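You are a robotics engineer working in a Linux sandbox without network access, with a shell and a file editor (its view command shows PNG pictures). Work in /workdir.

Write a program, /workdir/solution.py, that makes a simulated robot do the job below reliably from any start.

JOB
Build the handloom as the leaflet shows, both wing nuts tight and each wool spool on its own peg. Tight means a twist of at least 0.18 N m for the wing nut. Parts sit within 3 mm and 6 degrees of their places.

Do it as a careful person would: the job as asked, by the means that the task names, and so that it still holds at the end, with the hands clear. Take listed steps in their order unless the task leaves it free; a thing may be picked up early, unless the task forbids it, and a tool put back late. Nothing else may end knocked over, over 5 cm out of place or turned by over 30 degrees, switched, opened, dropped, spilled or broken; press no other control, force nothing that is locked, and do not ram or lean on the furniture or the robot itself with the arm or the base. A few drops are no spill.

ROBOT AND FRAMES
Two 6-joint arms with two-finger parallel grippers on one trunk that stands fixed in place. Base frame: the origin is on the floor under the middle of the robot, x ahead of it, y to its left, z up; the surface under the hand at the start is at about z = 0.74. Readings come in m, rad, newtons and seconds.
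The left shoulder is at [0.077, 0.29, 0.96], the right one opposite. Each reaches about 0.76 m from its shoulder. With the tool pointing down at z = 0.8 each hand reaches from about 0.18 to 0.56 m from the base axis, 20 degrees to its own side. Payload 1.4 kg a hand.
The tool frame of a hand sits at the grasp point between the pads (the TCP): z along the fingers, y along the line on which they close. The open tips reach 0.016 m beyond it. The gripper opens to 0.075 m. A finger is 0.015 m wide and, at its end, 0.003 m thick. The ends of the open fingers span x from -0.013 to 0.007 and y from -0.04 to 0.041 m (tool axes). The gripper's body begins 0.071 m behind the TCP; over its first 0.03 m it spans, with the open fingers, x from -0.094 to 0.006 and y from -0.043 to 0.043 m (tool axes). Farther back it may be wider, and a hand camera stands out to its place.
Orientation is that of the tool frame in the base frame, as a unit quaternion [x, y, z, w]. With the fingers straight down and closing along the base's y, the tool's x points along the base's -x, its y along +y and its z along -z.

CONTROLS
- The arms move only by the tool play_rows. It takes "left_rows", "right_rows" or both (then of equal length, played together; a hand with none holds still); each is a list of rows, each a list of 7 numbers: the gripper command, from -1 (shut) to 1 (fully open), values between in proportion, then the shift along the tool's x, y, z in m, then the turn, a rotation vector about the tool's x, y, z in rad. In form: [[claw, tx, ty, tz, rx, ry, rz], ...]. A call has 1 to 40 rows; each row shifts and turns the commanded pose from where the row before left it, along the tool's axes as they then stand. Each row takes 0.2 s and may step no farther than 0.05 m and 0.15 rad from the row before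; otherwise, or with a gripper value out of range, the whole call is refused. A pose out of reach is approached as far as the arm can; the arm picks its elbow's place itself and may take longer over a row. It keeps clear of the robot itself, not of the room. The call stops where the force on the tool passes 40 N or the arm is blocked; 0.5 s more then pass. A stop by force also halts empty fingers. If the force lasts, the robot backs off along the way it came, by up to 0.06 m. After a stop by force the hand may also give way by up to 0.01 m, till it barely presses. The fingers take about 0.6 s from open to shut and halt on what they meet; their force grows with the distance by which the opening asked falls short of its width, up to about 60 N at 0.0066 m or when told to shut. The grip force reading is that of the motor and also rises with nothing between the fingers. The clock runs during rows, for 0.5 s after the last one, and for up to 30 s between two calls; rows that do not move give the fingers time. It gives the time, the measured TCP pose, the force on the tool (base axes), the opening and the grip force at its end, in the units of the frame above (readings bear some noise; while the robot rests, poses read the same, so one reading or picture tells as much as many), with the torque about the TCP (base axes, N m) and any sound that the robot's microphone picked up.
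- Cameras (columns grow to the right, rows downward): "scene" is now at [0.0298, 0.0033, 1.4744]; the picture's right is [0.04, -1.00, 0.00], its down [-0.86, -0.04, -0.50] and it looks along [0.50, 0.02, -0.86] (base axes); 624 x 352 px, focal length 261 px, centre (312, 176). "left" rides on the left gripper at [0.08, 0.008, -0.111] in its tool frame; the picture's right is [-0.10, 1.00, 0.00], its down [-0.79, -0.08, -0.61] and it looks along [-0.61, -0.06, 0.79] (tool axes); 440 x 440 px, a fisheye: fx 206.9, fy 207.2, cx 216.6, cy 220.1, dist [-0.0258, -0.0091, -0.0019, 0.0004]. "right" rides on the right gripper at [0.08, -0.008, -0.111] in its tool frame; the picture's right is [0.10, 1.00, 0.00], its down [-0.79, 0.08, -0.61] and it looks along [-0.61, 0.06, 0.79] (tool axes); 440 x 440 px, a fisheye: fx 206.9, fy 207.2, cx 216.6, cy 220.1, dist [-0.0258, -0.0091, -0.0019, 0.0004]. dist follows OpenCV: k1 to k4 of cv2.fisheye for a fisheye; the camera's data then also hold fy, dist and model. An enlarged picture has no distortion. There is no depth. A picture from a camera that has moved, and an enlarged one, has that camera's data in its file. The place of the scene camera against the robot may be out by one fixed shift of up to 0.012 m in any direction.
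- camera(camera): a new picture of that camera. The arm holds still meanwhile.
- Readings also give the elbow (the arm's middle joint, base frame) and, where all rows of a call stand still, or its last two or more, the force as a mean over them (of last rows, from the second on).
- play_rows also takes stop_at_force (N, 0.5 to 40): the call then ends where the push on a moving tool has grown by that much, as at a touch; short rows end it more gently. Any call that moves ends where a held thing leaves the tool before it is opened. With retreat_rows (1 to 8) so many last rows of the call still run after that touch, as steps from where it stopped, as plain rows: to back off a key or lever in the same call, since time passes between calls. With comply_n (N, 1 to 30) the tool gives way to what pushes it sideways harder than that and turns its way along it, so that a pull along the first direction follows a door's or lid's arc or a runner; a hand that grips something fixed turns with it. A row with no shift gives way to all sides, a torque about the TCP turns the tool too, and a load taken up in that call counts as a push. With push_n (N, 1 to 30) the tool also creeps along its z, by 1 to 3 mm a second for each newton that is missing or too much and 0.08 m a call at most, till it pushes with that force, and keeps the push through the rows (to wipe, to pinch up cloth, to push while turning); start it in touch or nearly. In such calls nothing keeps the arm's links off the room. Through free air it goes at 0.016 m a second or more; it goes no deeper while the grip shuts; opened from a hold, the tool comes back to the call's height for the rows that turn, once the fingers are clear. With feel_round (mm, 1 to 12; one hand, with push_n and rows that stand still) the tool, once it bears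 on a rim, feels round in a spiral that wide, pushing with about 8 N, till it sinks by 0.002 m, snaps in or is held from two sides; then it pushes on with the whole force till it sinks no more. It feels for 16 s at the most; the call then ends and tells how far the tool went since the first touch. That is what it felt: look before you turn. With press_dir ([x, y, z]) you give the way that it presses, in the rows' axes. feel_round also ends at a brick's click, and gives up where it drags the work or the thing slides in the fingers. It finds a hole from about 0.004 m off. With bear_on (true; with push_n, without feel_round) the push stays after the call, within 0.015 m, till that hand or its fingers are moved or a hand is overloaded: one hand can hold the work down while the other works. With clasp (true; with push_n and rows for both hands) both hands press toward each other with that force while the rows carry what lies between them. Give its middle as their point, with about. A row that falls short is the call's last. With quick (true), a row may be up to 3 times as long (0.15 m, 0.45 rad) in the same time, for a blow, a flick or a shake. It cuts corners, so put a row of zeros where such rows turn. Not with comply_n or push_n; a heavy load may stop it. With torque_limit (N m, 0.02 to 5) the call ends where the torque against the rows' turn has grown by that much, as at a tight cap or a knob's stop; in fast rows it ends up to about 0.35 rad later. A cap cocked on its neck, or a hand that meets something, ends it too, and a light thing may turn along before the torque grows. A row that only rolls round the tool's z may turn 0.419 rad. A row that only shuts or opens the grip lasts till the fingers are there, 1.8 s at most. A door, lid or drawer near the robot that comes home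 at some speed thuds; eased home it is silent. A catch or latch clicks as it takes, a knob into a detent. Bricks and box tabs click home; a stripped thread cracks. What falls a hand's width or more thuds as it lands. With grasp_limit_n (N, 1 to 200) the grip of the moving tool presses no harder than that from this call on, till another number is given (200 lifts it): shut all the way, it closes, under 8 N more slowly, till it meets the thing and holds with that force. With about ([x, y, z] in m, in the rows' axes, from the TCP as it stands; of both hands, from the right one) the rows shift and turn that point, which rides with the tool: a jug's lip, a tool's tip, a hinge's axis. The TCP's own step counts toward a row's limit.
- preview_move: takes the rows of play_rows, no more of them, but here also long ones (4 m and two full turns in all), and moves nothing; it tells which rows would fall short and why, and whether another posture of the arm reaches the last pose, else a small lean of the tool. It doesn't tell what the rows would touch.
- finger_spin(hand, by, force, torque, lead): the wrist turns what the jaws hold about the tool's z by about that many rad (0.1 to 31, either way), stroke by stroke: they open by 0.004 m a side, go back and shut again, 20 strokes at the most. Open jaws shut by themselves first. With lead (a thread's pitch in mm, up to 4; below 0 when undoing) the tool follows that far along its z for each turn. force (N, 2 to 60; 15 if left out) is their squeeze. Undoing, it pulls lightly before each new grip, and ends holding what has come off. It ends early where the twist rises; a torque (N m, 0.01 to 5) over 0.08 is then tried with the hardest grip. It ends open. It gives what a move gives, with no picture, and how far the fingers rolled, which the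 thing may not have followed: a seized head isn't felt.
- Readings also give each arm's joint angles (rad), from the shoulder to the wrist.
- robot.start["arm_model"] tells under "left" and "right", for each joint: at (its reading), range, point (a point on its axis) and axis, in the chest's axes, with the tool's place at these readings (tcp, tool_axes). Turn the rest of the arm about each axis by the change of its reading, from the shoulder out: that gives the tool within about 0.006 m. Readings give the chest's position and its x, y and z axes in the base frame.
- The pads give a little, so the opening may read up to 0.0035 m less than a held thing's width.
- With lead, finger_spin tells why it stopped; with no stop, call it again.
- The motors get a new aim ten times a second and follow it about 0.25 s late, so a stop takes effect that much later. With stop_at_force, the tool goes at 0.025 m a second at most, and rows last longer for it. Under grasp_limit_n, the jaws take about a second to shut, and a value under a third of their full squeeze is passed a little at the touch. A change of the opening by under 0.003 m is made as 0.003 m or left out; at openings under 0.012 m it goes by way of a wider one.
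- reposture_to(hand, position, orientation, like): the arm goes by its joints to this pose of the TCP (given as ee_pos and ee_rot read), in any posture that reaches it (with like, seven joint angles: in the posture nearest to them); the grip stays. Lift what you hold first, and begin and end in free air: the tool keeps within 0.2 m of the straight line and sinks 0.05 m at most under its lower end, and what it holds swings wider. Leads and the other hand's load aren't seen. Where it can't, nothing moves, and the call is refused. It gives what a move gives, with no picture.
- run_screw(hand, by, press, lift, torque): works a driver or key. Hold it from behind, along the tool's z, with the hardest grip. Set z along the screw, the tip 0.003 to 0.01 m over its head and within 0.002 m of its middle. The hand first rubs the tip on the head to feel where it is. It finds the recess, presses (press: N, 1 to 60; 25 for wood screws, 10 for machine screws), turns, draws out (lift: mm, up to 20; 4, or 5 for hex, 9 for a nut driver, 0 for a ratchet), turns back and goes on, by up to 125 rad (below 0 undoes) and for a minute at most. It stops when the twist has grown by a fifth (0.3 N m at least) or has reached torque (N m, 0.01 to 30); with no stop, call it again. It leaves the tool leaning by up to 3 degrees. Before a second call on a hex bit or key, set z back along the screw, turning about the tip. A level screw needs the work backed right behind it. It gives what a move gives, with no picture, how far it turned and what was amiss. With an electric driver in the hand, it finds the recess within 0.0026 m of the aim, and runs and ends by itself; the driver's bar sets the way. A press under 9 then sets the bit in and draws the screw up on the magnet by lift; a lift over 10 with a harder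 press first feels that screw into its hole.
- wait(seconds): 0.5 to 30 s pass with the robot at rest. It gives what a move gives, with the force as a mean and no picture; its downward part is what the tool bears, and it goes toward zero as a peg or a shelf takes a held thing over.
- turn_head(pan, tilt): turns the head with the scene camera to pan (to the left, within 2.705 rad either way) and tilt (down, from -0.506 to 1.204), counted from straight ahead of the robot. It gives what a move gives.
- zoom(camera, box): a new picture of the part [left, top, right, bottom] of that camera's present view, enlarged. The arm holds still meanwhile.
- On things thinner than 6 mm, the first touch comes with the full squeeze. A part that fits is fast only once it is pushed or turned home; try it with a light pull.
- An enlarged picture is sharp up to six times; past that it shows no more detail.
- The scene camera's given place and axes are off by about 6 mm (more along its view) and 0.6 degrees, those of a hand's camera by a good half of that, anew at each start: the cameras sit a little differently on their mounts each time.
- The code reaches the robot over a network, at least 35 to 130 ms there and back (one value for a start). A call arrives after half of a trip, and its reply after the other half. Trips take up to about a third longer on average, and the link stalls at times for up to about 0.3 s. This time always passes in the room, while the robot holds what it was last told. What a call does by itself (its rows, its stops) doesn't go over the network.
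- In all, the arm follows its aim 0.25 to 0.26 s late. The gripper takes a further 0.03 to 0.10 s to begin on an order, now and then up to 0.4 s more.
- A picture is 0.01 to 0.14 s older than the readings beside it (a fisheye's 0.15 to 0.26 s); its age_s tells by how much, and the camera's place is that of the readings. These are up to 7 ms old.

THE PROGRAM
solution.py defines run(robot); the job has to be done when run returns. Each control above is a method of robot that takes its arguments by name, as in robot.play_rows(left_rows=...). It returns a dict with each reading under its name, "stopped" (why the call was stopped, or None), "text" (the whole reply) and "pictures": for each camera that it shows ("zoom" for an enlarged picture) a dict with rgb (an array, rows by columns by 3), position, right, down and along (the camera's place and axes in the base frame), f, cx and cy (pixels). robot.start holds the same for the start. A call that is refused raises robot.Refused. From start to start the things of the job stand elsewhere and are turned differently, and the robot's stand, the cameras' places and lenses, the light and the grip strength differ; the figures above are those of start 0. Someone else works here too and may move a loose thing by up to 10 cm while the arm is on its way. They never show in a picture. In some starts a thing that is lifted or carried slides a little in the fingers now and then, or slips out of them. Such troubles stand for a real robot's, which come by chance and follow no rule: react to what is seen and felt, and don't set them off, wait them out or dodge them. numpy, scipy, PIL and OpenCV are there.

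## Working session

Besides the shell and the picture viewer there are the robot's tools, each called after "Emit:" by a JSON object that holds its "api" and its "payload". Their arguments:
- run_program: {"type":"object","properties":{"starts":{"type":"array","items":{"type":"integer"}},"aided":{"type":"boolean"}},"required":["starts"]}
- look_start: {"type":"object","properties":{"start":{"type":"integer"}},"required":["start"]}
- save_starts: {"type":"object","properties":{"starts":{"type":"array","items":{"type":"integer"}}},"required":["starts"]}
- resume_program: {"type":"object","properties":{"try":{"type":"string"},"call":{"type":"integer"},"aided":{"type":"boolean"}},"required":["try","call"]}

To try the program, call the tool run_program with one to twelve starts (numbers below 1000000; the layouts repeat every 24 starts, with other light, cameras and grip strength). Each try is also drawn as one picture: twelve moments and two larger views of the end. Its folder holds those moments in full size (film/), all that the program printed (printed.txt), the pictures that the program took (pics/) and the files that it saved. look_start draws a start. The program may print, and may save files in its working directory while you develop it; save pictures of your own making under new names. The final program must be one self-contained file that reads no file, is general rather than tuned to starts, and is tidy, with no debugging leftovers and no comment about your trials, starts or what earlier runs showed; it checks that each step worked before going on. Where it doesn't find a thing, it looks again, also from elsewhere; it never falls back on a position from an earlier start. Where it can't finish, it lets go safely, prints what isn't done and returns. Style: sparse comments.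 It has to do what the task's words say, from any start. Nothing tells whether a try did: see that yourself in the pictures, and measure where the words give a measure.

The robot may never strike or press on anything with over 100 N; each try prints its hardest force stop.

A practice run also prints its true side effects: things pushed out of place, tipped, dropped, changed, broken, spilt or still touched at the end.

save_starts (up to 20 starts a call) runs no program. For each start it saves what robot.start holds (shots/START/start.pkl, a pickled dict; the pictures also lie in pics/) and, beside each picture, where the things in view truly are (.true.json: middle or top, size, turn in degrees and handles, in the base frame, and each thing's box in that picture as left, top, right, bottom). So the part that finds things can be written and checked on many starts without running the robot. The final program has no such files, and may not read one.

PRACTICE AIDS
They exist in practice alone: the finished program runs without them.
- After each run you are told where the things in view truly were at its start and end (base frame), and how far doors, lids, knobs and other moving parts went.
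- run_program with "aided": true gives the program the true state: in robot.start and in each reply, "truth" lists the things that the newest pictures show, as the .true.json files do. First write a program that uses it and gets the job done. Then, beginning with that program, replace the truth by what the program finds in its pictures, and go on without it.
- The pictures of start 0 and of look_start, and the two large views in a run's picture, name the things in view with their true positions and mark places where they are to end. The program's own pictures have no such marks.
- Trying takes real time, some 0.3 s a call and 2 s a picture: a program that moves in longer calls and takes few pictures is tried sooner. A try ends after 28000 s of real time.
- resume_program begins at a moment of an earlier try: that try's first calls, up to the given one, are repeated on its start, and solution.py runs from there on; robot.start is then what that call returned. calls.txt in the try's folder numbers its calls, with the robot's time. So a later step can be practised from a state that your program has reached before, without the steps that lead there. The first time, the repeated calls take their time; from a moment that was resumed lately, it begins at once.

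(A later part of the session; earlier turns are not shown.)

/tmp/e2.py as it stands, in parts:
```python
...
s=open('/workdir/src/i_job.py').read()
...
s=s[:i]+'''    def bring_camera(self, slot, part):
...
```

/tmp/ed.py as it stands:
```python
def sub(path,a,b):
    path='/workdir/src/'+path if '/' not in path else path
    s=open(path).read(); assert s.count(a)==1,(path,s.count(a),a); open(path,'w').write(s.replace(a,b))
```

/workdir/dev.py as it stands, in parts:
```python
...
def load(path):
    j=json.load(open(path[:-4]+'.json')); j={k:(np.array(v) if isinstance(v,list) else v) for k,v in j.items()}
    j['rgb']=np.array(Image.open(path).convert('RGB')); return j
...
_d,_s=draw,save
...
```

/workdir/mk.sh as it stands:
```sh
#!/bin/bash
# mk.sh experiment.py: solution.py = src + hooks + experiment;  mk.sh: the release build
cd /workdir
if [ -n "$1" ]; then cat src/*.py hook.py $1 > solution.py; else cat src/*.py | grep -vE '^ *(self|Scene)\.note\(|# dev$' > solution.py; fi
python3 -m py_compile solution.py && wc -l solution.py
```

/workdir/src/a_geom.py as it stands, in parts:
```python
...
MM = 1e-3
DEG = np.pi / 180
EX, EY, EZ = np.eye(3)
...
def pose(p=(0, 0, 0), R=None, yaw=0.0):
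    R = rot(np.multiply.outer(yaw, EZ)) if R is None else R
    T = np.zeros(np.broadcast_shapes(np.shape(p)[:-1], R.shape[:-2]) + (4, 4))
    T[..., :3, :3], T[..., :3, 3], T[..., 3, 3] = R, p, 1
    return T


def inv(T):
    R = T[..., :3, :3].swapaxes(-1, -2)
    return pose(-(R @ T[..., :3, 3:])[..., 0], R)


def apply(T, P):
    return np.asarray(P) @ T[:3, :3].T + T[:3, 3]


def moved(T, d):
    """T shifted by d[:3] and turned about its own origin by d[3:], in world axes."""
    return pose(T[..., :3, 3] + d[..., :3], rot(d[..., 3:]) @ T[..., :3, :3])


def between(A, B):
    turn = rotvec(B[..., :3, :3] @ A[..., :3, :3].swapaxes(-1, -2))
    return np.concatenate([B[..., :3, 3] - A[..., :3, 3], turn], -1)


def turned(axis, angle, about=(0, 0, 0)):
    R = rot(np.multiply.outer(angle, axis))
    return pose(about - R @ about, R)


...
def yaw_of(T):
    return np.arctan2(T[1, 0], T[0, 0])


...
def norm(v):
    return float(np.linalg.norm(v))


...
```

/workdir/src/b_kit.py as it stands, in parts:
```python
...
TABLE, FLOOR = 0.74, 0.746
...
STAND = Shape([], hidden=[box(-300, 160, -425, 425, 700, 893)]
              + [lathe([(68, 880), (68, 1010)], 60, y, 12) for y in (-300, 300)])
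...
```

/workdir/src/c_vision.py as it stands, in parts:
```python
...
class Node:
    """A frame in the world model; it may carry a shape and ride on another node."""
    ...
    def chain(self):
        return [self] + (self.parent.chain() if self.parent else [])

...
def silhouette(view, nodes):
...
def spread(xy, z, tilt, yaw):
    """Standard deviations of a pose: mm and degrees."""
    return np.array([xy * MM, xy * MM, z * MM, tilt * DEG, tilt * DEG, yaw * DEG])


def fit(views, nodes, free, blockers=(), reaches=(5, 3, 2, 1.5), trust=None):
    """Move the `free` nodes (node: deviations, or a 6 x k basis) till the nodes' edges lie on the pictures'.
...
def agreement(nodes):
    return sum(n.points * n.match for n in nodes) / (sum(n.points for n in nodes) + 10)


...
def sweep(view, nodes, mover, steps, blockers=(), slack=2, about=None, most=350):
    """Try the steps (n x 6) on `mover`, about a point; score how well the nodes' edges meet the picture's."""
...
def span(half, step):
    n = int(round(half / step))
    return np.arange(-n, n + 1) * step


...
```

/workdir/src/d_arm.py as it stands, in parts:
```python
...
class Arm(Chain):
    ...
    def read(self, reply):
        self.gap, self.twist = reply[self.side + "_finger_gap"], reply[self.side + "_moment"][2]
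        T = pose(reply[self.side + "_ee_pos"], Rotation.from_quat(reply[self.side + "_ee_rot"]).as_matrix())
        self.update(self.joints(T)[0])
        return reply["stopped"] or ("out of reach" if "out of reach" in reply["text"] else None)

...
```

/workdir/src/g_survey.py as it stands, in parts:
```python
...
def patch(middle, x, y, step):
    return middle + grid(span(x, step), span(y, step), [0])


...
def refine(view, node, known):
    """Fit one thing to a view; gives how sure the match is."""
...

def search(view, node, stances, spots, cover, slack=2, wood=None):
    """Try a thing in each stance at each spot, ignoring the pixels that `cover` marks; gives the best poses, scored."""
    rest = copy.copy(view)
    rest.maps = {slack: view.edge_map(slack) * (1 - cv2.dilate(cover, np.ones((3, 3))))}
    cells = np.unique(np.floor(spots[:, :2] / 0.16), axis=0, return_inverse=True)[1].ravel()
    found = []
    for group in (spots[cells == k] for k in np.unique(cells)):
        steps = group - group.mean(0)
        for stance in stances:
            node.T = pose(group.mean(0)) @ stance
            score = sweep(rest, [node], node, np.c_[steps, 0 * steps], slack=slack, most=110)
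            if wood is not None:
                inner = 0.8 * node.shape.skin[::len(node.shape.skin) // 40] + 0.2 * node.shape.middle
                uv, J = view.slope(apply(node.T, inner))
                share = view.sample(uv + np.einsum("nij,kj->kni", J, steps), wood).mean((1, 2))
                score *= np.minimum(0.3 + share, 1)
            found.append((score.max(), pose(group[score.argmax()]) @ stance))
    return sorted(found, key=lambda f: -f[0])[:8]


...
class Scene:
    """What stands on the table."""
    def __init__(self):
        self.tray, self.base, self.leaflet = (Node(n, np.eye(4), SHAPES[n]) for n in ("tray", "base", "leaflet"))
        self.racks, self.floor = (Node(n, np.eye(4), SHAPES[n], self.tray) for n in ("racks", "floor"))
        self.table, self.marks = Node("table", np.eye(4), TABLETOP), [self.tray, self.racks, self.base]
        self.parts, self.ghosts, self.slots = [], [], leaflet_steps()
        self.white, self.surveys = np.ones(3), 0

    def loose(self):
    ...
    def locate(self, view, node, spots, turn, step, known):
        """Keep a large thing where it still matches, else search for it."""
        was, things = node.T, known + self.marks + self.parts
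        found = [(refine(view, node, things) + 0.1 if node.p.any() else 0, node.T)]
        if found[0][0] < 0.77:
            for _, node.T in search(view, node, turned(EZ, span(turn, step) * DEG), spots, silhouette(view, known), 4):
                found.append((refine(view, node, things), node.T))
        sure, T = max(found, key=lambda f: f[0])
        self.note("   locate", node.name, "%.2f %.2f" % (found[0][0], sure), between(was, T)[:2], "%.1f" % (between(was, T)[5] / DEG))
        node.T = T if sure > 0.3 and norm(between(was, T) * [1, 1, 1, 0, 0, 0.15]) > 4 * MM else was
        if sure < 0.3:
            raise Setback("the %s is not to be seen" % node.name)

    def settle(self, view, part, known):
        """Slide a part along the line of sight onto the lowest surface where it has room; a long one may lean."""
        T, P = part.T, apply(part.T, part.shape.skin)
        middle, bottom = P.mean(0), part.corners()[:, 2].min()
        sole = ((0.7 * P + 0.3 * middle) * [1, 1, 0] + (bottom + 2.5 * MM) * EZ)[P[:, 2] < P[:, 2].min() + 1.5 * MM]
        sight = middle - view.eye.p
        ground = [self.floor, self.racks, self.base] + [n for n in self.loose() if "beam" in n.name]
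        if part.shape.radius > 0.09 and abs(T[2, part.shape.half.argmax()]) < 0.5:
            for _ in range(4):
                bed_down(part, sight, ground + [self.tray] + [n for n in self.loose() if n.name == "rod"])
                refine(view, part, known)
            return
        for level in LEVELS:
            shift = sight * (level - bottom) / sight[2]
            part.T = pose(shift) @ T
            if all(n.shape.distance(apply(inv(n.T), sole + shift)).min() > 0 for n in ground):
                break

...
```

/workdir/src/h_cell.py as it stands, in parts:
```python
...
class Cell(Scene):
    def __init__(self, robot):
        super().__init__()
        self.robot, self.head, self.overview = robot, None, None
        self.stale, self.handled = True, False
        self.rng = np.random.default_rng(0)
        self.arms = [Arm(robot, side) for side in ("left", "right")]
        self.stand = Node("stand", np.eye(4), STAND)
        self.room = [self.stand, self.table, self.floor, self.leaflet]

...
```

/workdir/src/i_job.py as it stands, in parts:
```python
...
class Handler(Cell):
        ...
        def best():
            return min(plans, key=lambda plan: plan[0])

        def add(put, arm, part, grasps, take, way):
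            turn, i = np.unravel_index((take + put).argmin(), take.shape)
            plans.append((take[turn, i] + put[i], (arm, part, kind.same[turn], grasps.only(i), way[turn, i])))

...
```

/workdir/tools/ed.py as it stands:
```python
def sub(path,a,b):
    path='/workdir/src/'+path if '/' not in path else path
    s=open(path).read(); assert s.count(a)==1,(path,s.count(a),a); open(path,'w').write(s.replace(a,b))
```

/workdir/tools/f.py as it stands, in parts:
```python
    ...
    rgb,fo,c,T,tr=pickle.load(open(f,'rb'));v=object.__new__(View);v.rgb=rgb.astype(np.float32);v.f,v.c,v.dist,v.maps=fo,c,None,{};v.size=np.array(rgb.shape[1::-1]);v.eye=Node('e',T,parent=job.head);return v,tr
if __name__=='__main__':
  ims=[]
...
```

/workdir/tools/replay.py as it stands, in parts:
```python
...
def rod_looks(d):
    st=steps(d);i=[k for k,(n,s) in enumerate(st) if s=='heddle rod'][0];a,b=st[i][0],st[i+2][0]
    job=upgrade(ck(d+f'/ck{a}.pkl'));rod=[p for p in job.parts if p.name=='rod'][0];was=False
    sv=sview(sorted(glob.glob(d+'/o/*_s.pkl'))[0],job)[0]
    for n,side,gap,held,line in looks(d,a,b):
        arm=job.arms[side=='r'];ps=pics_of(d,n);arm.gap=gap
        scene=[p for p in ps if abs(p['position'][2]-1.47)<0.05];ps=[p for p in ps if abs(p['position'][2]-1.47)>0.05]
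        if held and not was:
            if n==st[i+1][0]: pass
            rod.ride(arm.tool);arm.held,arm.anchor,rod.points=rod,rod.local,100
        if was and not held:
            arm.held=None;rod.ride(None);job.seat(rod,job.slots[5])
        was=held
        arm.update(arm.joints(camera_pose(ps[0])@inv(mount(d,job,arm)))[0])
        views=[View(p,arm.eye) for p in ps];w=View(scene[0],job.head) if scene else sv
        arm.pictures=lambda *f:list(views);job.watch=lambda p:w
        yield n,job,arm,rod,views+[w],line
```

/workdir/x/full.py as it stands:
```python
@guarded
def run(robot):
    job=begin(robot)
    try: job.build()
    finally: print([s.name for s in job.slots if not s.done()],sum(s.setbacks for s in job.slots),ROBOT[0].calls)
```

```bash
cd /workdir && cat > /tmp/e1.py <<'EOF'
exec(open('/tmp/ed.py').read())
sub('g_survey.py','''def search(view, node, stances, spots, cover, slack=2, wood=None):''','''def search(view, node, stances, spots, cover, slack=2, wood=None, family=()):''')
sub('g_survey.py','''            score = sweep(rest, [node], node, np.c_[steps, 0 * steps], slack=slack, most=110)
''','''            score = sweep(rest, family or [node], node, np.c_[steps, 0 * steps], family, slack,
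                          most=350 if family else 110)
''')
sub('g_survey.py','''            for _, node.T in search(view, node, turned(EZ, span(turn, step) * DEG), spots, silhouette(view, known), 4):
                found.append((refine(view, node, things), node.T))
''','''            cover, family = silhouette(view, known), [n for n in things if node in n.chain()]
            rough = search(view, node, turned(EZ, span(turn, step) * DEG), spots, cover, 4)
            stances = turned(EZ, yaw_of(rough[0][1]) + span(4, 1) * DEG)
            fine = search(view, node, stances, patch(rough[0][1][:3, 3], 0.012, 0.012, 0.0015), cover, family=family)
            for _, node.T in rough[:4] + fine[:3]:
                found.append((refine(view, node, things), node.T))
''')
EOF
python3 /tmp/e1.py && ./mk.sh x/full.py && cat dev.py py && ls -d runs/*/ | wc -l && ls runs/0{38,39,40,41,43}_start*/o/*_s.pkl | wc -l
cat > /tmp/hc.py <<'EOF'
from dev import *
def first_view(f):
    rgb,fo,c,T,tr=pickle.load(open(f,'rb'));v=object.__new__(View);v.rgb=rgb.astype(np.float32);v.f,v.c,v.dist,v.maps=fo,c,None,{};v.size=np.array(rgb.shape[1::-1])
    high=np.array([0.9,0.72]);p=np.r_[high-(c[::-1]+0.5)*MM,fo[0]*MM+FLOOR]
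    head=Node('head',pose(p));v.eye=Node('e',pose(p,-np.eye(3)[[1,0,2]]),parent=head);return v,tr
def firsts():
    seen=set()
    for d in sorted(glob.glob('/workdir/runs/*_start*'))[::-1]:
        fs=sorted(glob.glob(d+'/o/*_s.pkl'));s=d.split('start')[-1]
        if fs and s not in seen and int(fs[0].split('/')[-1][:4])<40:
            seen.add(s);yield d.split('/')[-1],fs[0]
if __name__=='__main__':
    Scene.note=lambda *a:None
    stand=[Node("stand", np.eye(4), STAND)]
    for name,f in list(firsts())[int(sys.argv[1])::2]:
        v,tr=first_view(f);s=Scene();h=v.eye.parent
        s.locate(v, s.tray, patch([0.46, -0.03, TABLE], 0.16, 0.2, 0.004), 6, 1, stand)
        s.locate(v, s.base, patch(apply(s.tray.T, [-0.075, 0, FLOOR - TABLE]), 0.11, 0.11, 0.004), 42, 3, stand + [s.tray])
        T0=[n.T for n in (h,s.tray,s.base)];out=[]
        for reaches in ([(5,3,2,1.5)],[(12,9,6,4),(5,3,2,1.5)],[(8,6,5,4)]*2+[(5,3,2,1.5)]):
            h.T,s.tray.T,s.base.T=T0
            flat = spread(9, 0.01, 0.01, 1)
            for r in reaches: fit([v], s.marks, {h: spread(0.1, 8, 0.6, 0.01), s.tray: flat, s.base: flat}, s.marks,r)
            e=between(T0[0],h.T)
            out.append('%.2f %.2f %.2f z%5.1f t%5.2f %5.2f'%(s.tray.match,s.racks.match,s.base.match,e[2]*1e3,e[3]/DEG,e[4]/DEG))
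        print(name.ljust(12),' | '.join(out),flush=True)
EOF
(./py /tmp/hc.py 0 > /tmp/hc0.txt 2>&1 & ./py /tmp/hc.py 1 > /tmp/hc1.txt 2>&1; wait); cat /tmp/hc0.txt /tmp/hc1.txt
```

```text
2301 solution.py
import glob, json, pickle, sys, time
for _f in sorted(glob.glob('/workdir/src/*.py')):
    exec(compile(open(_f).read(),_f,'exec'))
from PIL import Image
np.set_printoptions(precision=2,suppress=True,linewidth=170)
def load(path):
    j=json.load(open(path[:-4]+'.json')); j={k:(np.array(v) if isinstance(v,list) else v) for k,v in j.items()}
    j['rgb']=np.array(Image.open(path).convert('RGB')); return j
def draw(view,nodes,blockers=(),scale=2,spacing=3):
    im=cv2.resize(view.rgb.astype(np.uint8),None,fx=scale,fy=scale,interpolation=cv2.INTER_CUBIC)
    for node,P,T,w in outline(view,nodes,blockers,spacing):
        uv=(view.project(apply(node.T,P))+0.5)*scale-0.5
        for (u,v),k in zip(uv,w): cv2.circle(im,(int(round(u*16)),int(round(v*16))),14,(0,255,0) if k==1 else (255,0,255),-1,cv2.LINE_AA,4)
    return im
def save(name,ims,cols=2):
    h=max(i.shape[0] for i in ims);w=max(i.shape[1] for i in ims);rows=(len(ims)+cols-1)//cols
    M=np.zeros((h*rows,w*cols,3),np.uint8)
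    for k,i in enumerate(ims): M[(k//cols)*h:(k//cols)*h+i.shape[0],(k%cols)*w:(k%cols)*w+i.shape[1]]=i
    Image.fromarray(M).save('/workdir/v/'+name+'.png')
_d,_s=draw,save
_h=open('/workdir/hook.py').read();exec(compile(_h[:_h.index("SAVE=dict")],'hook','exec'));draw2=draw;draw,save=_d,_s
def raw(path):
    root,memo=pickle.load(open(path,'rb'))
    job,arm,vs,target=unflat(root,memo);views=[]
    for d in vs:
        v=object.__new__(View);v.__dict__.update(d);v.rgb=v.rgb.astype(np.float32);v.maps={};views.append(v)
    for a in job.arms:
        for n,(s,_,_) in zip(a.body,[(FINGERS[x][k],0,0) for k in (0,1) for x in (1,-1)]): n.shape=s
    return job,arm,views,target
class _R: calls=0
def ck(path):
    ROBOT[0]=_R();return restore(path)

def shot_things(s):
    th={}
    for c in ['scene','left','right']:
        for t in json.load(open(f'/workdir/shots/{s}/pics/000_{c}.true.json'))['things']: th[(t['name'],tuple(t['centre']))]=t
    return list(th.values())
def shot_job(s):
    r=_R();r.start=pickle.load(open(f'/workdir/shots/{s}/start.pkl','rb'));job=Job(r);truth_world(job,shot_things(s))
    for a in job.arms: a.update(a.joints(a.home)[0]);a.parked=True
    return job
Scene.note=lambda s,*a:print(*[x*1e3 if isinstance(x,(np.ndarray,np.floating)) else x for x in a])
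#!/bin/bash
cd /workdir; PYTHONPATH=/workdir:$PYTHONPATH OMP_NUM_THREADS=1 OPENBLAS_NUM_THREADS=1 exec python3 "$@"
150
167
043_start68  0.70 0.52 0.74 z  4.3 t-0.40  0.16 | 0.75 0.60 0.91 z 11.4 t 0.26  0.51 | 0.75 0.60 0.91 z 11.3 t 0.27  0.50
043_start66  0.89 0.67 0.96 z  1.7 t-0.53  0.25 | 0.90 0.67 0.96 z  1.7 t-0.54  0.25 | 0.90 0.67 0.95 z  1.7 t-0.55  0.25
043_start64  0.87 0.72 0.92 z  0.6 t 0.10  0.08 | 0.86 0.72 0.92 z  0.6 t 0.10  0.09 | 0.87 0.71 0.93 z  0.6 t 0.10  0.08
043_start62  0.57 0.41 0.65 z -5.5 t-0.49 -0.35 | 0.62 0.52 0.66 z -6.0 t-0.23  0.25 | 0.65 0.53 0.64 z -5.0 t-0.50  0.29
043_start60  0.87 0.68 0.88 z -2.5 t 0.33 -0.13 | 0.87 0.68 0.88 z -2.6 t 0.34 -0.13 | 0.87 0.69 0.88 z -2.6 t 0.33 -0.13
043_start54  0.73 0.38 0.90 z -1.0 t 0.56 -0.52 | 0.73 0.48 0.92 z -0.9 t 0.77 -0.64 | 0.71 0.48 0.92 z -0.8 t 0.78 -0.64
038_start47  0.47 0.47 0.73 z-12.2 t-0.69 -0.78 | 0.67 0.48 0.93 z -7.8 t 0.12  0.09 | 0.52 0.53 0.93 z -7.2 t 0.28 -0.18
038_start43  0.68 0.52 0.74 z -1.7 t 0.20 -0.05 | 0.62 0.61 0.90 z -5.2 t-0.23  0.17 | 0.60 0.62 0.91 z -4.6 t-0.25  0.25
038_start39  0.77 0.54 0.85 z 13.0 t-0.32  1.10 | 0.83 0.54 0.83 z 13.1 t-0.36  1.14 | 0.90 0.63 0.92 z  7.1 t-0.44  0.30
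038_start33  0.82 0.66 0.93 z -4.1 t 0.18 -0.36 | 0.74 0.67 0.93 z -4.0 t 0.13 -0.32 | 0.82 0.66 0.93 z -4.2 t 0.19 -0.37
038_start29  0.74 0.34 0.63 z  0.3 t-0.34  0.07 | 0.72 0.57 0.87 z 11.6 t-0.39  0.81 | 0.72 0.57 0.87 z 11.5 t-0.39  0.81
038_start25  0.64 0.47 0.76 z-12.0 t 0.30 -0.71 | 0.73 0.54 0.93 z-10.0 t 0.17 -0.08 | 0.66 0.52 0.91 z -8.6 t 0.41 -0.07
037_start45  0.65 0.63 0.95 z-10.9 t-0.25 -0.36 | 0.88 0.69 0.97 z -6.1 t-0.10  0.40 | 0.88 0.69 0.97 z -6.0 t-0.09  0.40
037_start41  0.57 0.58 0.61 z-11.1 t 0.66 -0.67 | 0.71 0.69 0.86 z -7.5 t 0.94  0.27 | 0.61 0.71 0.73 z-21.7 t 0.50 -1.39
037_start38  0.61 0.71 0.95 z -1.8 t 0.37  0.41 | 0.76 0.62 0.95 z -2.2 t-0.13  0.59 | 0.76 0.62 0.95 z -2.2 t-0.12  0.59
037_start36  0.71 0.60 0.93 z  5.4 t-0.15  0.51 | 0.70 0.59 0.93 z  5.6 t-0.18  0.53 | 0.70 0.60 0.93 z  5.5 t-0.18  0.53
037_start32  0.86 0.72 0.91 z  8.0 t-0.20  0.49 | 0.86 0.72 0.91 z  8.1 t-0.21  0.50 | 0.86 0.72 0.91 z  8.1 t-0.21  0.49
037_start28  0.79 0.58 0.90 z -3.9 t 0.14 -0.35 | 0.68 0.65 0.91 z -0.1 t 0.09  0.21 | 0.68 0.65 0.91 z -0.3 t 0.10  0.19
036_start8   0.76 0.68 0.95 z -5.0 t-0.26 -0.35 | 0.88 0.72 0.94 z  0.4 t-0.22  0.44 | 0.87 0.71 0.94 z  0.5 t-0.22  0.44
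036_start5   0.67 0.67 0.92 z  1.6 t 0.31 -0.19 | 0.68 0.67 0.92 z  1.2 t 0.34 -0.24 | 0.69 0.68 0.92 z  1.0 t 0.36 -0.27
036_start3   0.67 0.49 0.58 z -2.7 t-0.51 -0.24 | 0.71 0.66 0.96 z-12.6 t-0.42 -0.28 | 0.67 0.48 0.58 z -2.8 t-0.53 -0.24
036_start20  0.65 0.40 0.62 z -3.6 t 0.01 -0.21 | 0.73 0.69 0.85 z -6.5 t 0.81  0.20 | 0.62 0.71 0.80 z-20.5 t 0.35 -1.32
036_start18  0.78 0.52 0.78 z  4.4 t 0.28  0.28 | 0.78 0.51 0.78 z  4.5 t 0.30  0.29 | 0.78 0.51 0.78 z  4.5 t 0.29  0.29
036_start13  0.74 0.59 0.83 z  5.8 t 0.34  0.48 | 0.74 0.59 0.83 z  5.9 t 0.38  0.49 | 0.74 0.59 0.86 z  5.9 t 0.38  0.49
035_start9   0.72 0.62 0.85 z  0.3 t 0.61  0.23 | 0.71 0.66 0.85 z  1.2 t 0.72  0.33 | 0.71 0.66 0.86 z  1.1 t 0.73  0.33
035_start23  0.64 0.59 0.80 z -8.5 t 0.00 -0.65 | 0.74 0.59 0.79 z  3.5 t 0.27  0.63 | 0.64 0.59 0.79 z -8.9 t 0.01 -0.68
035_start19  0.64 0.49 0.89 z -0.2 t 0.35 -0.07 | 0.71 0.47 0.79 z  7.0 t 0.64  0.88 | 0.72 0.47 0.79 z  7.1 t 0.65  0.88
035_start15  0.89 0.63 0.94 z  9.3 t-0.16  0.56 | 0.89 0.63 0.95 z  9.5 t-0.18  0.58 | 0.89 0.62 0.94 z  9.4 t-0.18  0.57
035_start11  0.82 0.61 0.92 z  2.3 t-0.29  0.15 | 0.82 0.62 0.92 z  2.3 t-0.30  0.15 | 0.82 0.62 0.93 z  2.3 t-0.30  0.14
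035_start1   0.86 0.60 0.96 z-10.2 t-0.24 -0.55 | 0.86 0.60 0.96 z-10.3 t-0.24 -0.55 | 0.86 0.60 0.96 z-10.3 t-0.24 -0.56
043_start67  0.79 0.61 0.92 z  2.3 t 0.33  0.26 | 0.69 0.60 0.91 z  3.3 t 0.19  0.42 | 0.69 0.60 0.91 z  3.1 t 0.20  0.39
043_start65  0.63 0.67 0.80 z-18.0 t 0.82 -1.22 | 0.72 0.63 0.91 z-12.4 t 0.90 -0.39 | 0.80 0.64 0.94 z-15.8 t 0.60 -0.61
043_start63  0.53 0.41 0.74 z  6.4 t 0.74  0.29 | 0.72 0.37 0.65 z -5.0 t-0.06 -0.92 | 0.72 0.37 0.65 z -5.0 t-0.06 -0.92
043_start61  0.77 0.54 0.89 z-10.3 t 0.29 -0.83 | 0.76 0.56 0.90 z -5.4 t 0.48 -0.09 | 0.80 0.53 0.88 z-11.2 t 0.55 -0.93
043_start58  0.71 0.71 0.95 z -5.0 t-0.05 -0.21 | 0.70 0.72 0.95 z -5.6 t-0.06 -0.29 | 0.70 0.72 0.95 z -5.6 t-0.05 -0.28
043_start49  0.62 0.49 0.63 z -3.6 t-0.29 -0.17 | 0.61 0.48 0.68 z -4.0 t-0.36 -0.20 | 0.60 0.46 0.65 z -4.2 t-0.39 -0.20
038_start46  0.90 0.70 0.95 z  5.9 t 0.14  0.35 | 0.89 0.71 0.95 z  6.0 t 0.14  0.37 | 0.90 0.71 0.95 z  5.9 t 0.14  0.36
038_start42  0.90 0.68 0.93 z -1.0 t 0.43  0.05 | 0.90 0.68 0.93 z -1.0 t 0.43  0.05 | 0.90 0.68 0.94 z -1.0 t 0.43  0.05
038_start34  0.69 0.64 0.84 z-12.1 t 0.32 -0.91 | 0.80 0.62 0.88 z-10.9 t-0.08 -0.32 | 0.81 0.62 0.88 z-10.9 t-0.08 -0.32
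038_start30  0.81 0.62 0.91 z -8.5 t 0.10 -0.61 | 0.71 0.64 0.90 z -6.8 t 0.02 -0.27 | 0.72 0.68 0.92 z -4.3 t 0.01  0.01
038_start26  0.78 0.61 0.95 z -5.8 t 0.52 -0.42 | 0.71 0.63 0.93 z-13.5 t 0.00 -0.80 | 0.75 0.69 0.92 z -3.4 t 0.82 -0.15
038_start24  0.77 0.60 0.95 z -3.0 t 0.32  0.11 | 0.80 0.59 0.96 z -3.0 t 0.36  0.12 | 0.80 0.59 0.96 z -3.0 t 0.36  0.12
037_start44  0.58 0.65 0.75 z-12.2 t 0.15 -0.86 | 0.78 0.61 0.84 z-10.3 t-0.44 -0.46 | 0.78 0.60 0.84 z-10.2 t-0.45 -0.46
037_start40  0.76 0.60 0.80 z 13.9 t 0.08  0.98 | 0.71 0.60 0.83 z 14.0 t 0.30  0.95 | 0.71 0.59 0.83 z 13.9 t 0.30  0.94
037_start37  0.76 0.71 0.92 z -5.1 t 0.34  0.15 | 0.83 0.71 0.91 z -3.8 t 0.49  0.34 | 0.83 0.71 0.91 z -3.8 t 0.48  0.34
037_start35  0.65 0.47 0.90 z  3.3 t 0.35  0.57 | 0.77 0.59 0.91 z  1.5 t 0.53  0.42 | 0.80 0.47 0.76 z 11.0 t 0.83  1.52
037_start31  0.69 0.53 0.85 z  3.0 t 0.38  0.12 | 0.69 0.52 0.85 z  3.0 t 0.38  0.11 | 0.69 0.52 0.87 z  3.0 t 0.38  0.11
037_start27  0.74 0.71 0.96 z -8.4 t 0.44 -0.19 | 0.75 0.70 0.95 z -9.0 t 0.52 -0.22 | 0.75 0.70 0.95 z -8.9 t 0.52 -0.22
036_start7   0.59 0.61 0.67 z-10.8 t-0.13 -0.93 | 0.68 0.60 0.74 z -1.3 t-0.08  0.37 | 0.60 0.61 0.73 z-15.0 t-0.25 -1.24
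036_start4   0.46 0.34 0.60 z -0.5 t-0.69  0.20 | 0.54 0.57 0.76 z-24.9 t-0.89 -1.38 | 0.54 0.57 0.76 z-25.0 t-0.89 -1.38
036_start21  0.62 0.69 0.76 z-13.7 t-0.16 -0.93 | 0.69 0.60 0.94 z -9.9 t-0.68 -0.08 | 0.56 0.70 0.85 z-17.2 t-0.41 -1.17
036_start2   0.69 0.72 0.90 z -1.6 t 0.58 -0.04 | 0.67 0.72 0.92 z -1.7 t 0.65 -0.03 | 0.67 0.73 0.92 z -1.8 t 0.65 -0.04
036_start16  0.68 0.39 0.61 z -4.3 t 0.17 -0.14 | 0.67 0.46 0.64 z -7.7 t 0.33  0.06 | 0.66 0.51 0.80 z-23.1 t 0.48 -0.95
036_start12  0.64 0.50 0.58 z -3.9 t 0.16 -0.08 | 0.62 0.59 0.78 z-22.5 t 0.47 -1.30 | 0.61 0.58 0.78 z-22.3 t 0.48 -1.28
035_start6   0.61 0.55 0.66 z -0.4 t 0.16  0.22 | 0.75 0.54 0.95 z -6.8 t 0.04  0.25 | 0.78 0.55 0.95 z -8.0 t 0.01  0.17
035_start22  0.74 0.44 0.65 z -0.9 t 0.20 -0.11 | 0.79 0.61 0.83 z 20.5 t 0.73  1.40 | 0.74 0.43 0.65 z -0.9 t 0.22 -0.12
035_start17  0.59 0.48 0.51 z  3.1 t 0.36  0.41 | 0.61 0.40 0.80 z  3.2 t-0.56  1.41 | 0.55 0.42 0.75 z -1.1 t-1.01  1.03
035_start14  0.81 0.63 0.89 z -7.6 t 0.01 -0.60 | 0.82 0.65 0.92 z -2.1 t-0.10  0.22 | 0.71 0.67 0.92 z -3.8 t-0.06  0.01
035_start10  0.61 0.73 0.79 z -0.3 t 0.13  0.30 | 0.65 0.71 0.88 z -4.6 t-0.35  0.23 | 0.79 0.70 0.88 z -3.4 t-0.42  0.43
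032_start0   0.78 0.63 0.88 z  0.0 t 0.49  0.10 | 0.78 0.62 0.88 z  0.1 t 0.50  0.11 | 0.78 0.62 0.89 z  0.1 t 0.50  0.10ls: cannot access 'runs/039_start*/o/*_s.pkl': No such file or directory
```

```bash
cd /workdir && sed -n 1,110p src/a_geom.py | grep -n "def \|^[A-Z]" ; grep -n "def moved" -A8 src/a_geom.py; grep -n "def turned" -A6 src/a_geom.py; cat src/b_kit.py | sed -n 1,85p
cat > /tmp/hc2.py <<'EOF'
exec(open('/tmp/hc.py').read().split("if __name__")[0])
Scene.note=lambda *a:None
stand=[Node("stand", np.eye(4), STAND)]
for name,f in list(firsts())[int(sys.argv[1])::2]:
    v,tr=first_view(f);s=Scene();h=v.eye.parent
    s.locate(v, s.tray, patch([0.46, -0.03, TABLE], 0.16, 0.2, 0.004), 6, 1, stand)
    s.locate(v, s.base, patch(apply(s.tray.T, [-0.075, 0, FLOOR - TABLE]), 0.11, 0.11, 0.004), 42, 3, stand + [s.tray])
    T0=[n.T for n in (h,s.tray,s.base)];out=[];flat = spread(9, 0.01, 0.01, 1)
    free={h: spread(0.1, 8, 0.6, 0.01), s.tray: flat, s.base: flat}
    def rep(t0):
        e=between(T0[0],h.T);b=(inv(s.tray.T)@s.base.T)
        out.append('%.2f %.2f %.2f z%5.1f t%5.2f %5.2f b%5.1f %4.1f %.1fs'%(s.tray.match,s.racks.match,s.base.match,e[2]*1e3,e[3]/DEG,e[4]/DEG,b[0,3]*1e3+75,b[1,3]*1e3,time.time()-t0))
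    t0=time.time();fit([v],s.marks,free,s.marks);rep(t0)
    for seed in (0,1):
        rng=np.random.default_rng(seed);t0=time.time();best=(0,T0)
        for k in range(30):
            h.T,s.tray.T,s.base.T=best[1]
            a=rng.normal(size=6)*(k>0)
            h.T=turned(np.r_[a[:2],0]/max(norm(a[:2]),1e-9),norm(a[:2])*0.6*DEG,s.tray.p)@pose((h.p-s.tray.p)*0.012*a[2]+np.r_[a[3:5],0]*0.002)@h.T
            back=pose((T0[0][:3,3]-h.p)*[1,1,0])
            for n in (h,s.tray,s.base): n.T=back@n.T
            fit([v],s.marks,free,s.marks,(6,4,2,1.5))
            if agreement(s.marks)>best[0]: best=agreement(s.marks),[n.T for n in (h,s.tray,s.base)]
        h.T,s.tray.T,s.base.T=best[1];fit([v],s.marks,free,s.marks,(2,1.5));rep(t0)
    print(name[4:].ljust(7),' | '.join(out),flush=True)
EOF
(./py /tmp/hc2.py 0 > /tmp/hc0.txt 2>&1 & ./py /tmp/hc2.py 1 > /tmp/hc1.txt 2>&1; wait); cat /tmp/hc1.txt
```

```text
3:The kit is known by its shapes. Fitting them to the cameras' pictures tells where the parts lie and where the hands
5:After any setback the table is surveyed afresh and the step is planned again.
19:MM = 1e-3
20:DEG = np.pi / 180
21:EX, EY, EZ = np.eye(3)
26:def skew(v):
30:def rot(v):
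36:def rotvec(R):
40:def pose(p=(0, 0, 0), R=None, yaw=0.0):
47:def inv(T):
52:def apply(T, P):
56:def moved(T, d):
61:def between(A, B):
66:def turned(axis, angle, about=(0, 0, 0)):
71:def yaws(n):
75:def raised(T, dz):
79:def yaw_of(T):
83:def tilt_of(T):
87:def wrap(a, period=2 * np.pi):
91:def norm(v):
97:def box(x0, x1, y0, y1, z0, z1):
101:def squares(*profile):
105:def lathe(profile, x=0.0, y=0.0, n=24):
110:def pierced(x0, x1, y0, y1, z0, z1, hx, hys, side):
56:def moved(T, d):
57-    """T shifted by d[:3] and turned about its own origin by d[3:], in world axes."""
58-    return pose(T[..., :3, 3] + d[..., :3], rot(d[..., 3:]) @ T[..., :3, :3])
59-
60-
61-def between(A, B):
62-    turn = rotvec(B[..., :3, :3] @ A[..., :3, :3].swapaxes(-1, -2))
63-    return np.concatenate([B[..., :3, 3] - A[..., :3, 3], turn], -1)
64-
66:def turned(axis, angle, about=(0, 0, 0)):
67-    R = rot(np.multiply.outer(angle, axis))
68-    return pose(about - R @ about, R)
69-
70-
71-def yaws(n):
72-    return turned(EZ, np.arange(n) * 2 * np.pi / n)


# ---------------------------------------------------------------- the kit
# Each part's frame has z up and x away from the robot, as it stands in the finished loom.

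TABLE, FLOOR = 0.74, 0.746
POSTS, PEGS = (-100, 100), (-99, -33, 33, 99)


def kit_shapes():
    def section(side, z0, z1):
        return squares((side, z0), (side, z1 - 1.5), (side - 2.1, z1))

    def prong(back, face):
        bevel = face + 1.6 * np.sign(back - face)
        return np.vstack([box(back, face, -8, 8, 7.4, 18.1), box(back, bevel, -8, 8, 7.4, 20.7)])

    def bar(half):
        return lathe([(4.7, -half), (4.7, half)], n=16)

    a = np.arange(16) * np.pi / 8
    oval = np.c_[9 * np.cos(a), 5.25 * np.sin(a)] @ rot(EZ * 54 * DEG)[:2, :2].T + [13.2, 10.7]
    wing = np.vstack([np.c_[oval[:, 0], np.full(16, y), oval[:, 1]] for y in (-1.8, 1.8)])
    slope = rot(EY * 30 * DEG)
    return {
        "base": Shape(pierced(-75, 75, -135, 135, 0, 25.7, 40, POSTS, 16.8)
                      + [lathe([(3.9, 25.7), (3.9, 54.5), (2.6, 55.8)], -46.1, y) for y in PEGS]),
        "post": Shape([squares((13.8, 0), (15.8, 1.5), (15.8, 19.6)), section(25.7, 19.6, 33.7), section(21, 33.7, 104),
                       section(15.7, 104, 168), lathe([(3.9, 168), (3.9, 196.8), (3, 198)])], step=1, skin=4),
        "lower beam": Shape(pierced(-17, 17, -125, 125, 0, 21.7, 0, POSTS, 22.6), skin=6),
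        "top beam": Shape([box(-17, 17, -125, 125, 0, 15.8)], [(0, y, 15.8, 5.1) for y in POSTS], skin=6),
        "bracket": Shape(pierced(-15.9, 15.9, -15.9, 15.9, 0, 15.6, 0, (0,), 16.8)
                         + [box(-50, -15.9, -8, 8, 0, 7.4), prong(-22.2, -27.3), prong(-50, -43.3)], step=1, skin=4),
        "rod": Shape([lathe([(6, -125), (7, -124), (7, 124), (6, 125)])[:, [1, 2, 0]]], skin=5),
        "spool": Shape([lathe([(14.3, 1.9), (18.6, 8), (18.6, 42), (14.3, 48.1)], n=32),
                        lathe([(14, 0), (14, 50)], n=32)], [(0, 0, 48.9, 4.6)], step=1, skin=5),
        "nut": Shape([lathe([(8.6, 0), (8.6, 10.7)]), wing, wing * [-1, 1, 1]], [(0, 0, 10.7, 4.3)], step=1, skin=3),
        "racks": Shape([box(25.2, 144.9, -222, -178.1, 6, 26.4)]
                       + [box(28, 139.6, y - 4.8, y + 4.8, 6, 13.5) for y in (-75, 75)]
                       + [box(x - 4.7, x + 4.7, -333, -307, 6, 15.3) for x in (-75.5, 75.5)], step=2),
        "tray": Shape([bar(335)[:, [0, 2, 1]] + [x, 0, 9.1] for x in (-170.8, 170.8)]
                      + [bar(140)[:, [2, 0, 1]] + [0, y, 9.1] for y in (-366, 366)], step=5,
                      hidden=[lathe([(4.7, 0), (4.7, 13.8)], x * (140 + 31 * np.cos(t)), y * (335 + 31 * np.sin(t)), 8)
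                              for x in (-1, 1) for y in (-1, 1) for t in np.arange(1, 5) * np.pi / 10]),
        "floor": Shape([], hidden=[box(-172, 172, -367, 367, 0, 6)]),
        "leaflet": Shape([box(0, 2, -211, 211, 3, 303) @ slope.T, box(-0.6, 0, -163, -38.5, 14, 82.5) @ slope.T],
                         hidden=[np.vstack([box(20, 195, -205, 205, 0, 1), box(150, 151, -205, 205, 240, 241)])],
                         step=3),
    }


SHAPES = kit_shapes()


# ---------------------------------------------------------------- the robot's shape

def finger(side):
    def section(z, x, inner, outer, taper=0.0):
        return np.array([[6.2 - (z - 14) / 55, inner, z], [6.2 - (z - 14) / 55, outer, z],
                         [x, inner * 0.65, z], [x, outer - taper, z]]) * [1, side, 1]

    cuts = [section(14, -5.3, 0, 2.8, 1.1), section(-12.5, -29, 1.4, 7.2, 0.9), section(-28, -43, 2.7, 13.3, 0.7),
            section(-48, -66, 4, 25), section(-56, -94, 4, 29), section(-74, -94, 4, 29)]
    pieces = [np.vstack(pair) for pair in zip(cuts, cuts[1:])]
    return (Shape(pieces[:2], step=0.7, skin=2.5, grow=0.8), Shape([], hidden=pieces[2:], skin=7, grow=2))


def hand(side):
    """The gripper's body, and its camera, which sits towards `side` of the tool's y."""
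    body = [box(-94, 6, -45, 45, -91, -66), lathe([(30, -91), (30, -200)], -44, 0, 12),
            box(-95, -70, -17, 17, -121, -91)]
    cube = box(-11, 11, -11, 11, -24, -2) @ rot(EY * -38 * DEG).T + [80, 8 * side, -111]
    stalk = np.vstack([box(-20, -19, -4, 4, -130, -120), box(80, 81, 8 * side - 4, 8 * side + 4, -127, -118)])
    return Shape([], hidden=body, skin=8, grow=2), Shape([], hidden=[cube, stalk], skin=5, grow=2)


# Upper arm, forearm and wrist, from the shoulder, with the upper arm upright and the rest level.
LINKS = [Shape([], hidden=solids, skin=18, grow=10) for solids in (
    [box(-15, 55, -38, 38, 140, 300)],
    [box(-15, 70, -38, 38, 230, 355), box(60, 290, -32, 32, 294, 356)],
    [box(240, 345, -38, 38, 290, 358), box(295, 373, -33, 33, 355, 422)])]
FINGERS = {side: finger(side) for side in (1, -1)}
STAND = Shape([], hidden=[box(-300, 160, -425, 425, 700, 893)]
              + [lathe([(68, 880), (68, 1010)], 60, y, 12) for y in (-300, 300)])
TABLETOP = Shape([], hidden=[box(150, 1000, -800, 800, 700, TABLE / MM)])
start67 0.79 0.61 0.92 z  2.3 t 0.33  0.26 b  0.8  0.1 0.0s | 0.79 0.61 0.92 z  2.3 t 0.34  0.26 b  0.8  0.1 1.1s | 0.79 0.61 0.92 z  2.3 t 0.34  0.26 b  0.8  0.1 1.1s
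start65 0.63 0.67 0.80 z-18.0 t 0.82 -1.22 b -1.1  0.6 0.0s | 0.86 0.70 0.96 z -9.0 t 0.61  0.37 b  0.5 -0.1 1.3s | 0.85 0.70 0.96 z -9.0 t 0.60  0.38 b  0.5 -0.1 1.1s
start63 0.53 0.41 0.74 z  6.4 t 0.74  0.29 b -0.4  3.9 0.0s | 0.91 0.61 0.93 z 20.2 t 0.04  0.17 b  0.5 -0.1 1.2s | 0.91 0.61 0.94 z 20.2 t 0.04  0.17 b  0.5 -0.1 1.2s
start61 0.77 0.54 0.89 z-10.3 t 0.29 -0.83 b  1.2  0.8 0.0s | 0.83 0.66 0.90 z -4.0 t 0.51  0.10 b  0.7  0.0 1.1s | 0.82 0.66 0.90 z -4.0 t 0.50  0.10 b  0.7  0.0 1.1s
start58 0.71 0.71 0.95 z -5.0 t-0.05 -0.21 b  2.0  0.8 0.0s | 0.81 0.75 0.96 z -0.7 t-0.07  0.42 b  0.4 -0.0 1.1s | 0.84 0.62 0.88 z  5.1 t 0.06  1.43 b  3.2 -0.6 1.0s
start49 0.62 0.49 0.63 z -3.6 t-0.29 -0.17 b  4.7 -1.2 0.0s | 0.82 0.60 0.97 z 11.5 t-0.26  0.20 b  0.8 -0.1 1.0s | 0.81 0.60 0.97 z 11.5 t-0.26  0.20 b  0.8 -0.1 1.0s
start46 0.90 0.70 0.95 z  5.9 t 0.14  0.35 b -0.0 -0.0 0.0s | 0.90 0.71 0.95 z  6.0 t 0.15  0.36 b -0.0 -0.0 1.0s | 0.89 0.71 0.96 z  6.0 t 0.14  0.36 b -0.0 -0.0 1.1s
start42 0.90 0.68 0.93 z -1.0 t 0.43  0.05 b  0.3  0.0 0.0s | 0.90 0.68 0.93 z -1.0 t 0.43  0.05 b  0.3  0.0 1.1s | 0.90 0.68 0.93 z -1.0 t 0.43  0.05 b  0.3  0.0 1.0s
start34 0.69 0.64 0.84 z-12.1 t 0.32 -0.91 b  1.2 -0.0 0.0s | 0.84 0.74 0.88 z -9.4 t-0.09 -0.10 b  0.3 -0.0 1.0s | 0.81 0.62 0.88 z-10.8 t-0.09 -0.32 b  3.8  0.0 1.0s
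start30 0.81 0.62 0.91 z -8.5 t 0.10 -0.61 b  0.9  0.1 0.0s | 0.91 0.67 0.92 z -1.9 t-0.01  0.36 b  0.4 -0.1 1.1s | 0.91 0.67 0.92 z -1.9 t-0.01  0.37 b  0.4 -0.1 1.1s
start26 0.78 0.61 0.95 z -5.8 t 0.52 -0.42 b  1.5 -0.0 0.0s | 0.88 0.70 0.91 z -7.2 t-0.00 -0.00 b  0.4 -0.1 1.1s | 0.88 0.70 0.91 z -7.2 t-0.00 -0.00 b  0.4 -0.1 1.1s
start24 0.77 0.60 0.95 z -3.0 t 0.32  0.11 b  3.7 -0.1 0.0s | 0.87 0.59 0.92 z  4.6 t 0.35  1.39 b  3.2 -0.5 1.1s | 0.87 0.60 0.92 z  4.6 t 0.35  1.39 b  3.2 -0.5 1.1s
start44 0.58 0.65 0.75 z-12.2 t 0.15 -0.86 b  0.0 -1.4 0.0s | 0.79 0.72 0.83 z -3.8 t-0.36  0.49 b  0.7  0.1 1.2s | 0.79 0.72 0.83 z -3.8 t-0.36  0.49 b  0.7  0.1 1.2s
start40 0.76 0.60 0.80 z 13.9 t 0.08  0.98 b  2.9  0.1 0.0s | 0.86 0.70 0.88 z  8.6 t 0.29  0.17 b  0.4 -0.3 1.3s | 0.86 0.70 0.87 z  8.5 t 0.28  0.16 b  0.4 -0.3 1.2s
start37 0.76 0.71 0.92 z -5.1 t 0.34  0.15 b  0.5  0.3 0.0s | 0.83 0.71 0.92 z -3.9 t 0.52  0.33 b  0.4 -0.2 1.5s | 0.83 0.71 0.92 z -3.9 t 0.51  0.32 b  0.4 -0.2 1.3s
start35 0.65 0.47 0.90 z  3.3 t 0.35  0.57 b  3.4 -1.1 0.0s | 0.91 0.60 0.90 z  0.2 t 0.44  0.31 b  0.6 -0.0 1.2s | 0.82 0.48 0.74 z 12.0 t 0.64  1.69 b  4.7 -1.2 1.2s
start31 0.69 0.53 0.85 z  3.0 t 0.38  0.12 b  2.5 -0.6 0.0s | 0.83 0.61 0.93 z -2.2 t 0.32 -0.60 b  0.5 -0.2 1.2s | 0.83 0.61 0.93 z -2.3 t 0.32 -0.60 b  0.4 -0.2 1.3s
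start27 0.74 0.71 0.96 z -8.4 t 0.44 -0.19 b -2.5  0.0 0.0s | 0.81 0.76 0.97 z -2.1 t 0.54  0.62 b  0.6 -0.3 1.2s | 0.81 0.75 0.97 z -2.1 t 0.54  0.62 b  0.6 -0.3 1.3s
start7  0.59 0.61 0.67 z-10.8 t-0.13 -0.93 b -0.9  0.3 0.0s | 0.82 0.60 0.91 z -8.4 t-0.63  0.23 b  0.4 -0.1 1.2s | 0.82 0.60 0.91 z -8.4 t-0.63  0.23 b  0.4 -0.1 1.1s
start4  0.46 0.34 0.60 z -0.5 t-0.69  0.20 b -5.8  8.7 0.0s | 0.80 0.68 0.95 z -8.3 t 0.27  0.91 b  0.6 -0.1 1.1s | 0.80 0.68 0.95 z -8.3 t 0.27  0.91 b  0.6 -0.0 1.1s
start21 0.62 0.69 0.76 z-13.7 t-0.16 -0.93 b -1.1  0.3 0.0s | 0.88 0.70 0.94 z -4.3 t-0.42  0.72 b  0.4 -0.2 1.2s | 0.88 0.70 0.94 z -4.3 t-0.43  0.72 b  0.4 -0.2 1.1s
start2  0.69 0.72 0.90 z -1.6 t 0.58 -0.04 b  1.4 -0.6 0.0s | 0.80 0.72 0.95 z -5.8 t-0.20  0.05 b  0.5  0.0 1.1s | 0.80 0.72 0.95 z -5.8 t-0.20  0.05 b  0.5  0.0 1.1s
start16 0.68 0.39 0.61 z -4.3 t 0.17 -0.14 b -5.7  6.1 0.0s | 0.89 0.70 0.92 z-12.4 t 0.30  0.72 b  0.3 -0.2 1.1s | 0.63 0.56 0.93 z-11.3 t 0.36  0.89 b -6.9 -0.3 1.2s
start12 0.64 0.50 0.58 z -3.9 t 0.16 -0.08 b  0.0  7.4 0.0s | 0.77 0.65 0.86 z -9.8 t 0.26  0.53 b  0.5 -0.2 1.1s | 0.77 0.65 0.86 z -9.8 t 0.26  0.54 b  0.5 -0.2 1.1s
start6  0.61 0.55 0.66 z -0.4 t 0.16  0.22 b -0.4  1.5 0.0s | 0.93 0.68 0.93 z -2.9 t-0.14  1.12 b  0.4 -0.3 1.1s | 0.93 0.68 0.94 z -3.0 t-0.14  1.12 b  0.4 -0.3 1.1s
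start22 0.74 0.44 0.65 z -0.9 t 0.20 -0.11 b  1.3 -1.0 0.0s | 0.87 0.72 0.87 z 14.3 t 0.56  0.43 b  0.3  0.1 1.0s | 0.87 0.72 0.87 z 14.2 t 0.56  0.43 b  0.3  0.0 1.0s
start17 0.59 0.48 0.51 z  3.1 t 0.36  0.41 b -3.4 10.3 0.0s | 0.86 0.71 0.93 z -9.0 t 0.55  0.58 b  0.4 -0.2 1.1s | 0.86 0.71 0.93 z -9.1 t 0.55  0.58 b  0.4 -0.2 1.1s
start14 0.81 0.63 0.89 z -7.6 t 0.01 -0.60 b  1.0 -0.3 0.0s | 0.92 0.71 0.92 z -1.0 t-0.03  0.38 b  0.3 -0.2 1.1s | 0.81 0.66 0.92 z -1.8 t-0.10  0.26 b  4.0  0.2 1.1s
start10 0.61 0.73 0.79 z -0.3 t 0.13  0.30 b  2.4  0.7 0.0s | 0.89 0.72 0.89 z -3.6 t-0.39  0.39 b  0.3 -0.0 1.2s | 0.83 0.58 0.85 z  1.8 t-0.32  1.31 b  2.7 -0.4 1.2s
start0  0.78 0.63 0.88 z  0.0 t 0.49  0.10 b  3.8 -0.0 0.0s | 0.82 0.61 0.88 z  7.4 t 0.39  1.31 b  3.0 -0.1 1.2s | 0.84 0.61 0.88 z  7.4 t 0.42  1.31 b  3.0 -0.1 1.3s
```

```bash
cd /workdir && cat > /tmp/e2.py <<'EOF'
exec(open('/tmp/ed.py').read())
sub('g_survey.py','''            flat = spread(9, 0.01, 0.01, 1)
            free = {view.eye.parent: spread(0.1, 8, 0.6, 0.01), self.tray: flat, self.base: flat}
            fit([view], self.marks, free, self.marks)
''','''            self.calibrate_head(view)
''')
sub('g_survey.py','''    def settle(self, view, part, known):''','''    def calibrate_head(self, view):
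        """Fit the head's camera to the tray and the base, shaking it out of false matches with neighbouring edges."""
        head, place = view.eye.parent, view.eye.p
        free, found = {head: spread(12, 8, 0.6, 0.5), self.base: spread(9, 0.01, 0.01, 1)}, []
        for step in self.rng.normal(size=(120, 6)) * spread(2, 10, 0.7, 0.1):
            sight = head.p - self.tray.p
            head.T = moved(head.T, step + np.r_[np.cross(step[3:], sight) + step[2] * (sight / sight[2] - EZ), 0, 0, 0])
            fit([view], self.marks, free, self.marks, (6, 4, 2, 1.5))
            found.append((agreement(self.marks), head.T, self.base.T))
            _, head.T, self.base.T = max(found, key=lambda f: f[0])
        back = pose((place - head.p) * [1, 1, 0])
        for node in (head, self.tray, self.base):
            node.T = back @ node.T

    def settle(self, view, part, known):''')
sub('g_survey.py','''        self.white, self.surveys = np.ones(3), 0
''','''        self.white, self.surveys, self.rng = np.ones(3), 0, np.random.default_rng(0)
''')
sub('h_cell.py','''        self.rng = np.random.default_rng(0)
''','')
EOF
python3 /tmp/e2.py
cat > /tmp/hc3.py <<'EOF'
exec(open('/tmp/hc.py').read().split("if __name__")[0])
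Scene.note=lambda *a:None
stand=[Node("stand", np.eye(4), STAND)]
for name,f in list(firsts())[int(sys.argv[1])::2]:
    v,tr=first_view(f);s=Scene();h=v.eye.parent
    s.locate(v, s.tray, patch([0.46, -0.03, TABLE], 0.16, 0.2, 0.004), 6, 1, stand)
    s.locate(v, s.base, patch(apply(s.tray.T, [-0.075, 0, FLOOR - TABLE]), 0.11, 0.11, 0.004), 42, 3, stand + [s.tray])
    T0=[n.T for n in (h,s.tray,s.base)];out=[]
    for seed in (0,1):
        h.T,s.tray.T,s.base.T=T0;s.rng=np.random.default_rng(seed);t0=time.time()
        s.calibrate_head(v);fit([v],s.marks,{h:spread(.01,.01,.001,.001)},s.marks,(2,1.5))
        e=between(T0[0],h.T);b=(inv(s.tray.T)@s.base.T)
        out.append('%.2f %.2f %.2f z%5.1f t%5.2f %5.2f %5.2f b%5.1f %4.1f %.1fs'%(s.tray.match,s.racks.match,s.base.match,e[2]*1e3,e[3]/DEG,e[4]/DEG,e[5]/DEG,b[0,3]*1e3+75,b[1,3]*1e3,time.time()-t0))
    print(name[4:].ljust(7),' | '.join(out),flush=True)
EOF
(./py /tmp/hc3.py 0 > /tmp/hc0.txt 2>&1 & ./py /tmp/hc3.py 1 > /tmp/hc1.txt 2>&1; wait); cat /tmp/hc0.txt /tmp/hc1.txt | awk '{gsub("b-","b -");print}' | cut -c1-140 | grep -vE "b +0\.[0-9].*\|.*b +0\.[0-9]"; wc -l /tmp/hc0.txt /tmp/hc1.txt; head -5 /tmp/hc0.txt
```

```text
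start13 0.81 0.55 0.89 z -0.5 t 0.45 -0.47  0.33 b  4.1 -0.1 4.2s | 0.81 0.55 0.89 z -0.4 t 0.46 -0.46  0.33 b  4.1 -0.1 4.6s
start46 0.89 0.71 0.95 z  5.8 t 0.15  0.34  0.11 b -0.0 -0.0 4.4s | 0.90 0.71 0.95 z  6.0 t 0.14  0.36  0.10 b  0.0 -0.0 4.4s
  30 /tmp/hc0.txt
  30 /tmp/hc1.txt
  60 total
start68 0.87 0.74 0.95 z  6.2 t 0.11 -0.22  0.08 b  0.5 -0.2 4.4s | 0.87 0.74 0.95 z  6.3 t 0.12 -0.21  0.08 b  0.5 -0.2 4.4s
start66 0.90 0.66 0.96 z  1.8 t-0.55  0.26 -0.18 b  0.3  0.1 4.2s | 0.90 0.67 0.96 z  1.8 t-0.55  0.27 -0.18 b  0.3  0.1 4.6s
start64 0.88 0.72 0.92 z  0.8 t 0.09  0.10  0.06 b  0.4 -0.3 4.0s | 0.87 0.72 0.92 z  0.7 t 0.09  0.09  0.05 b  0.4 -0.3 4.1s
start62 0.86 0.69 0.88 z-11.3 t-0.42  0.82 -0.23 b  0.4 -0.2 4.3s | 0.86 0.68 0.90 z-11.1 t-0.43  0.82 -0.24 b  0.5 -0.2 4.4s
start60 0.87 0.68 0.89 z -2.7 t 0.37 -0.14  0.16 b  0.5 -0.2 4.4s | 0.87 0.68 0.89 z -2.8 t 0.36 -0.14  0.16 b  0.5 -0.2 4.7s
```

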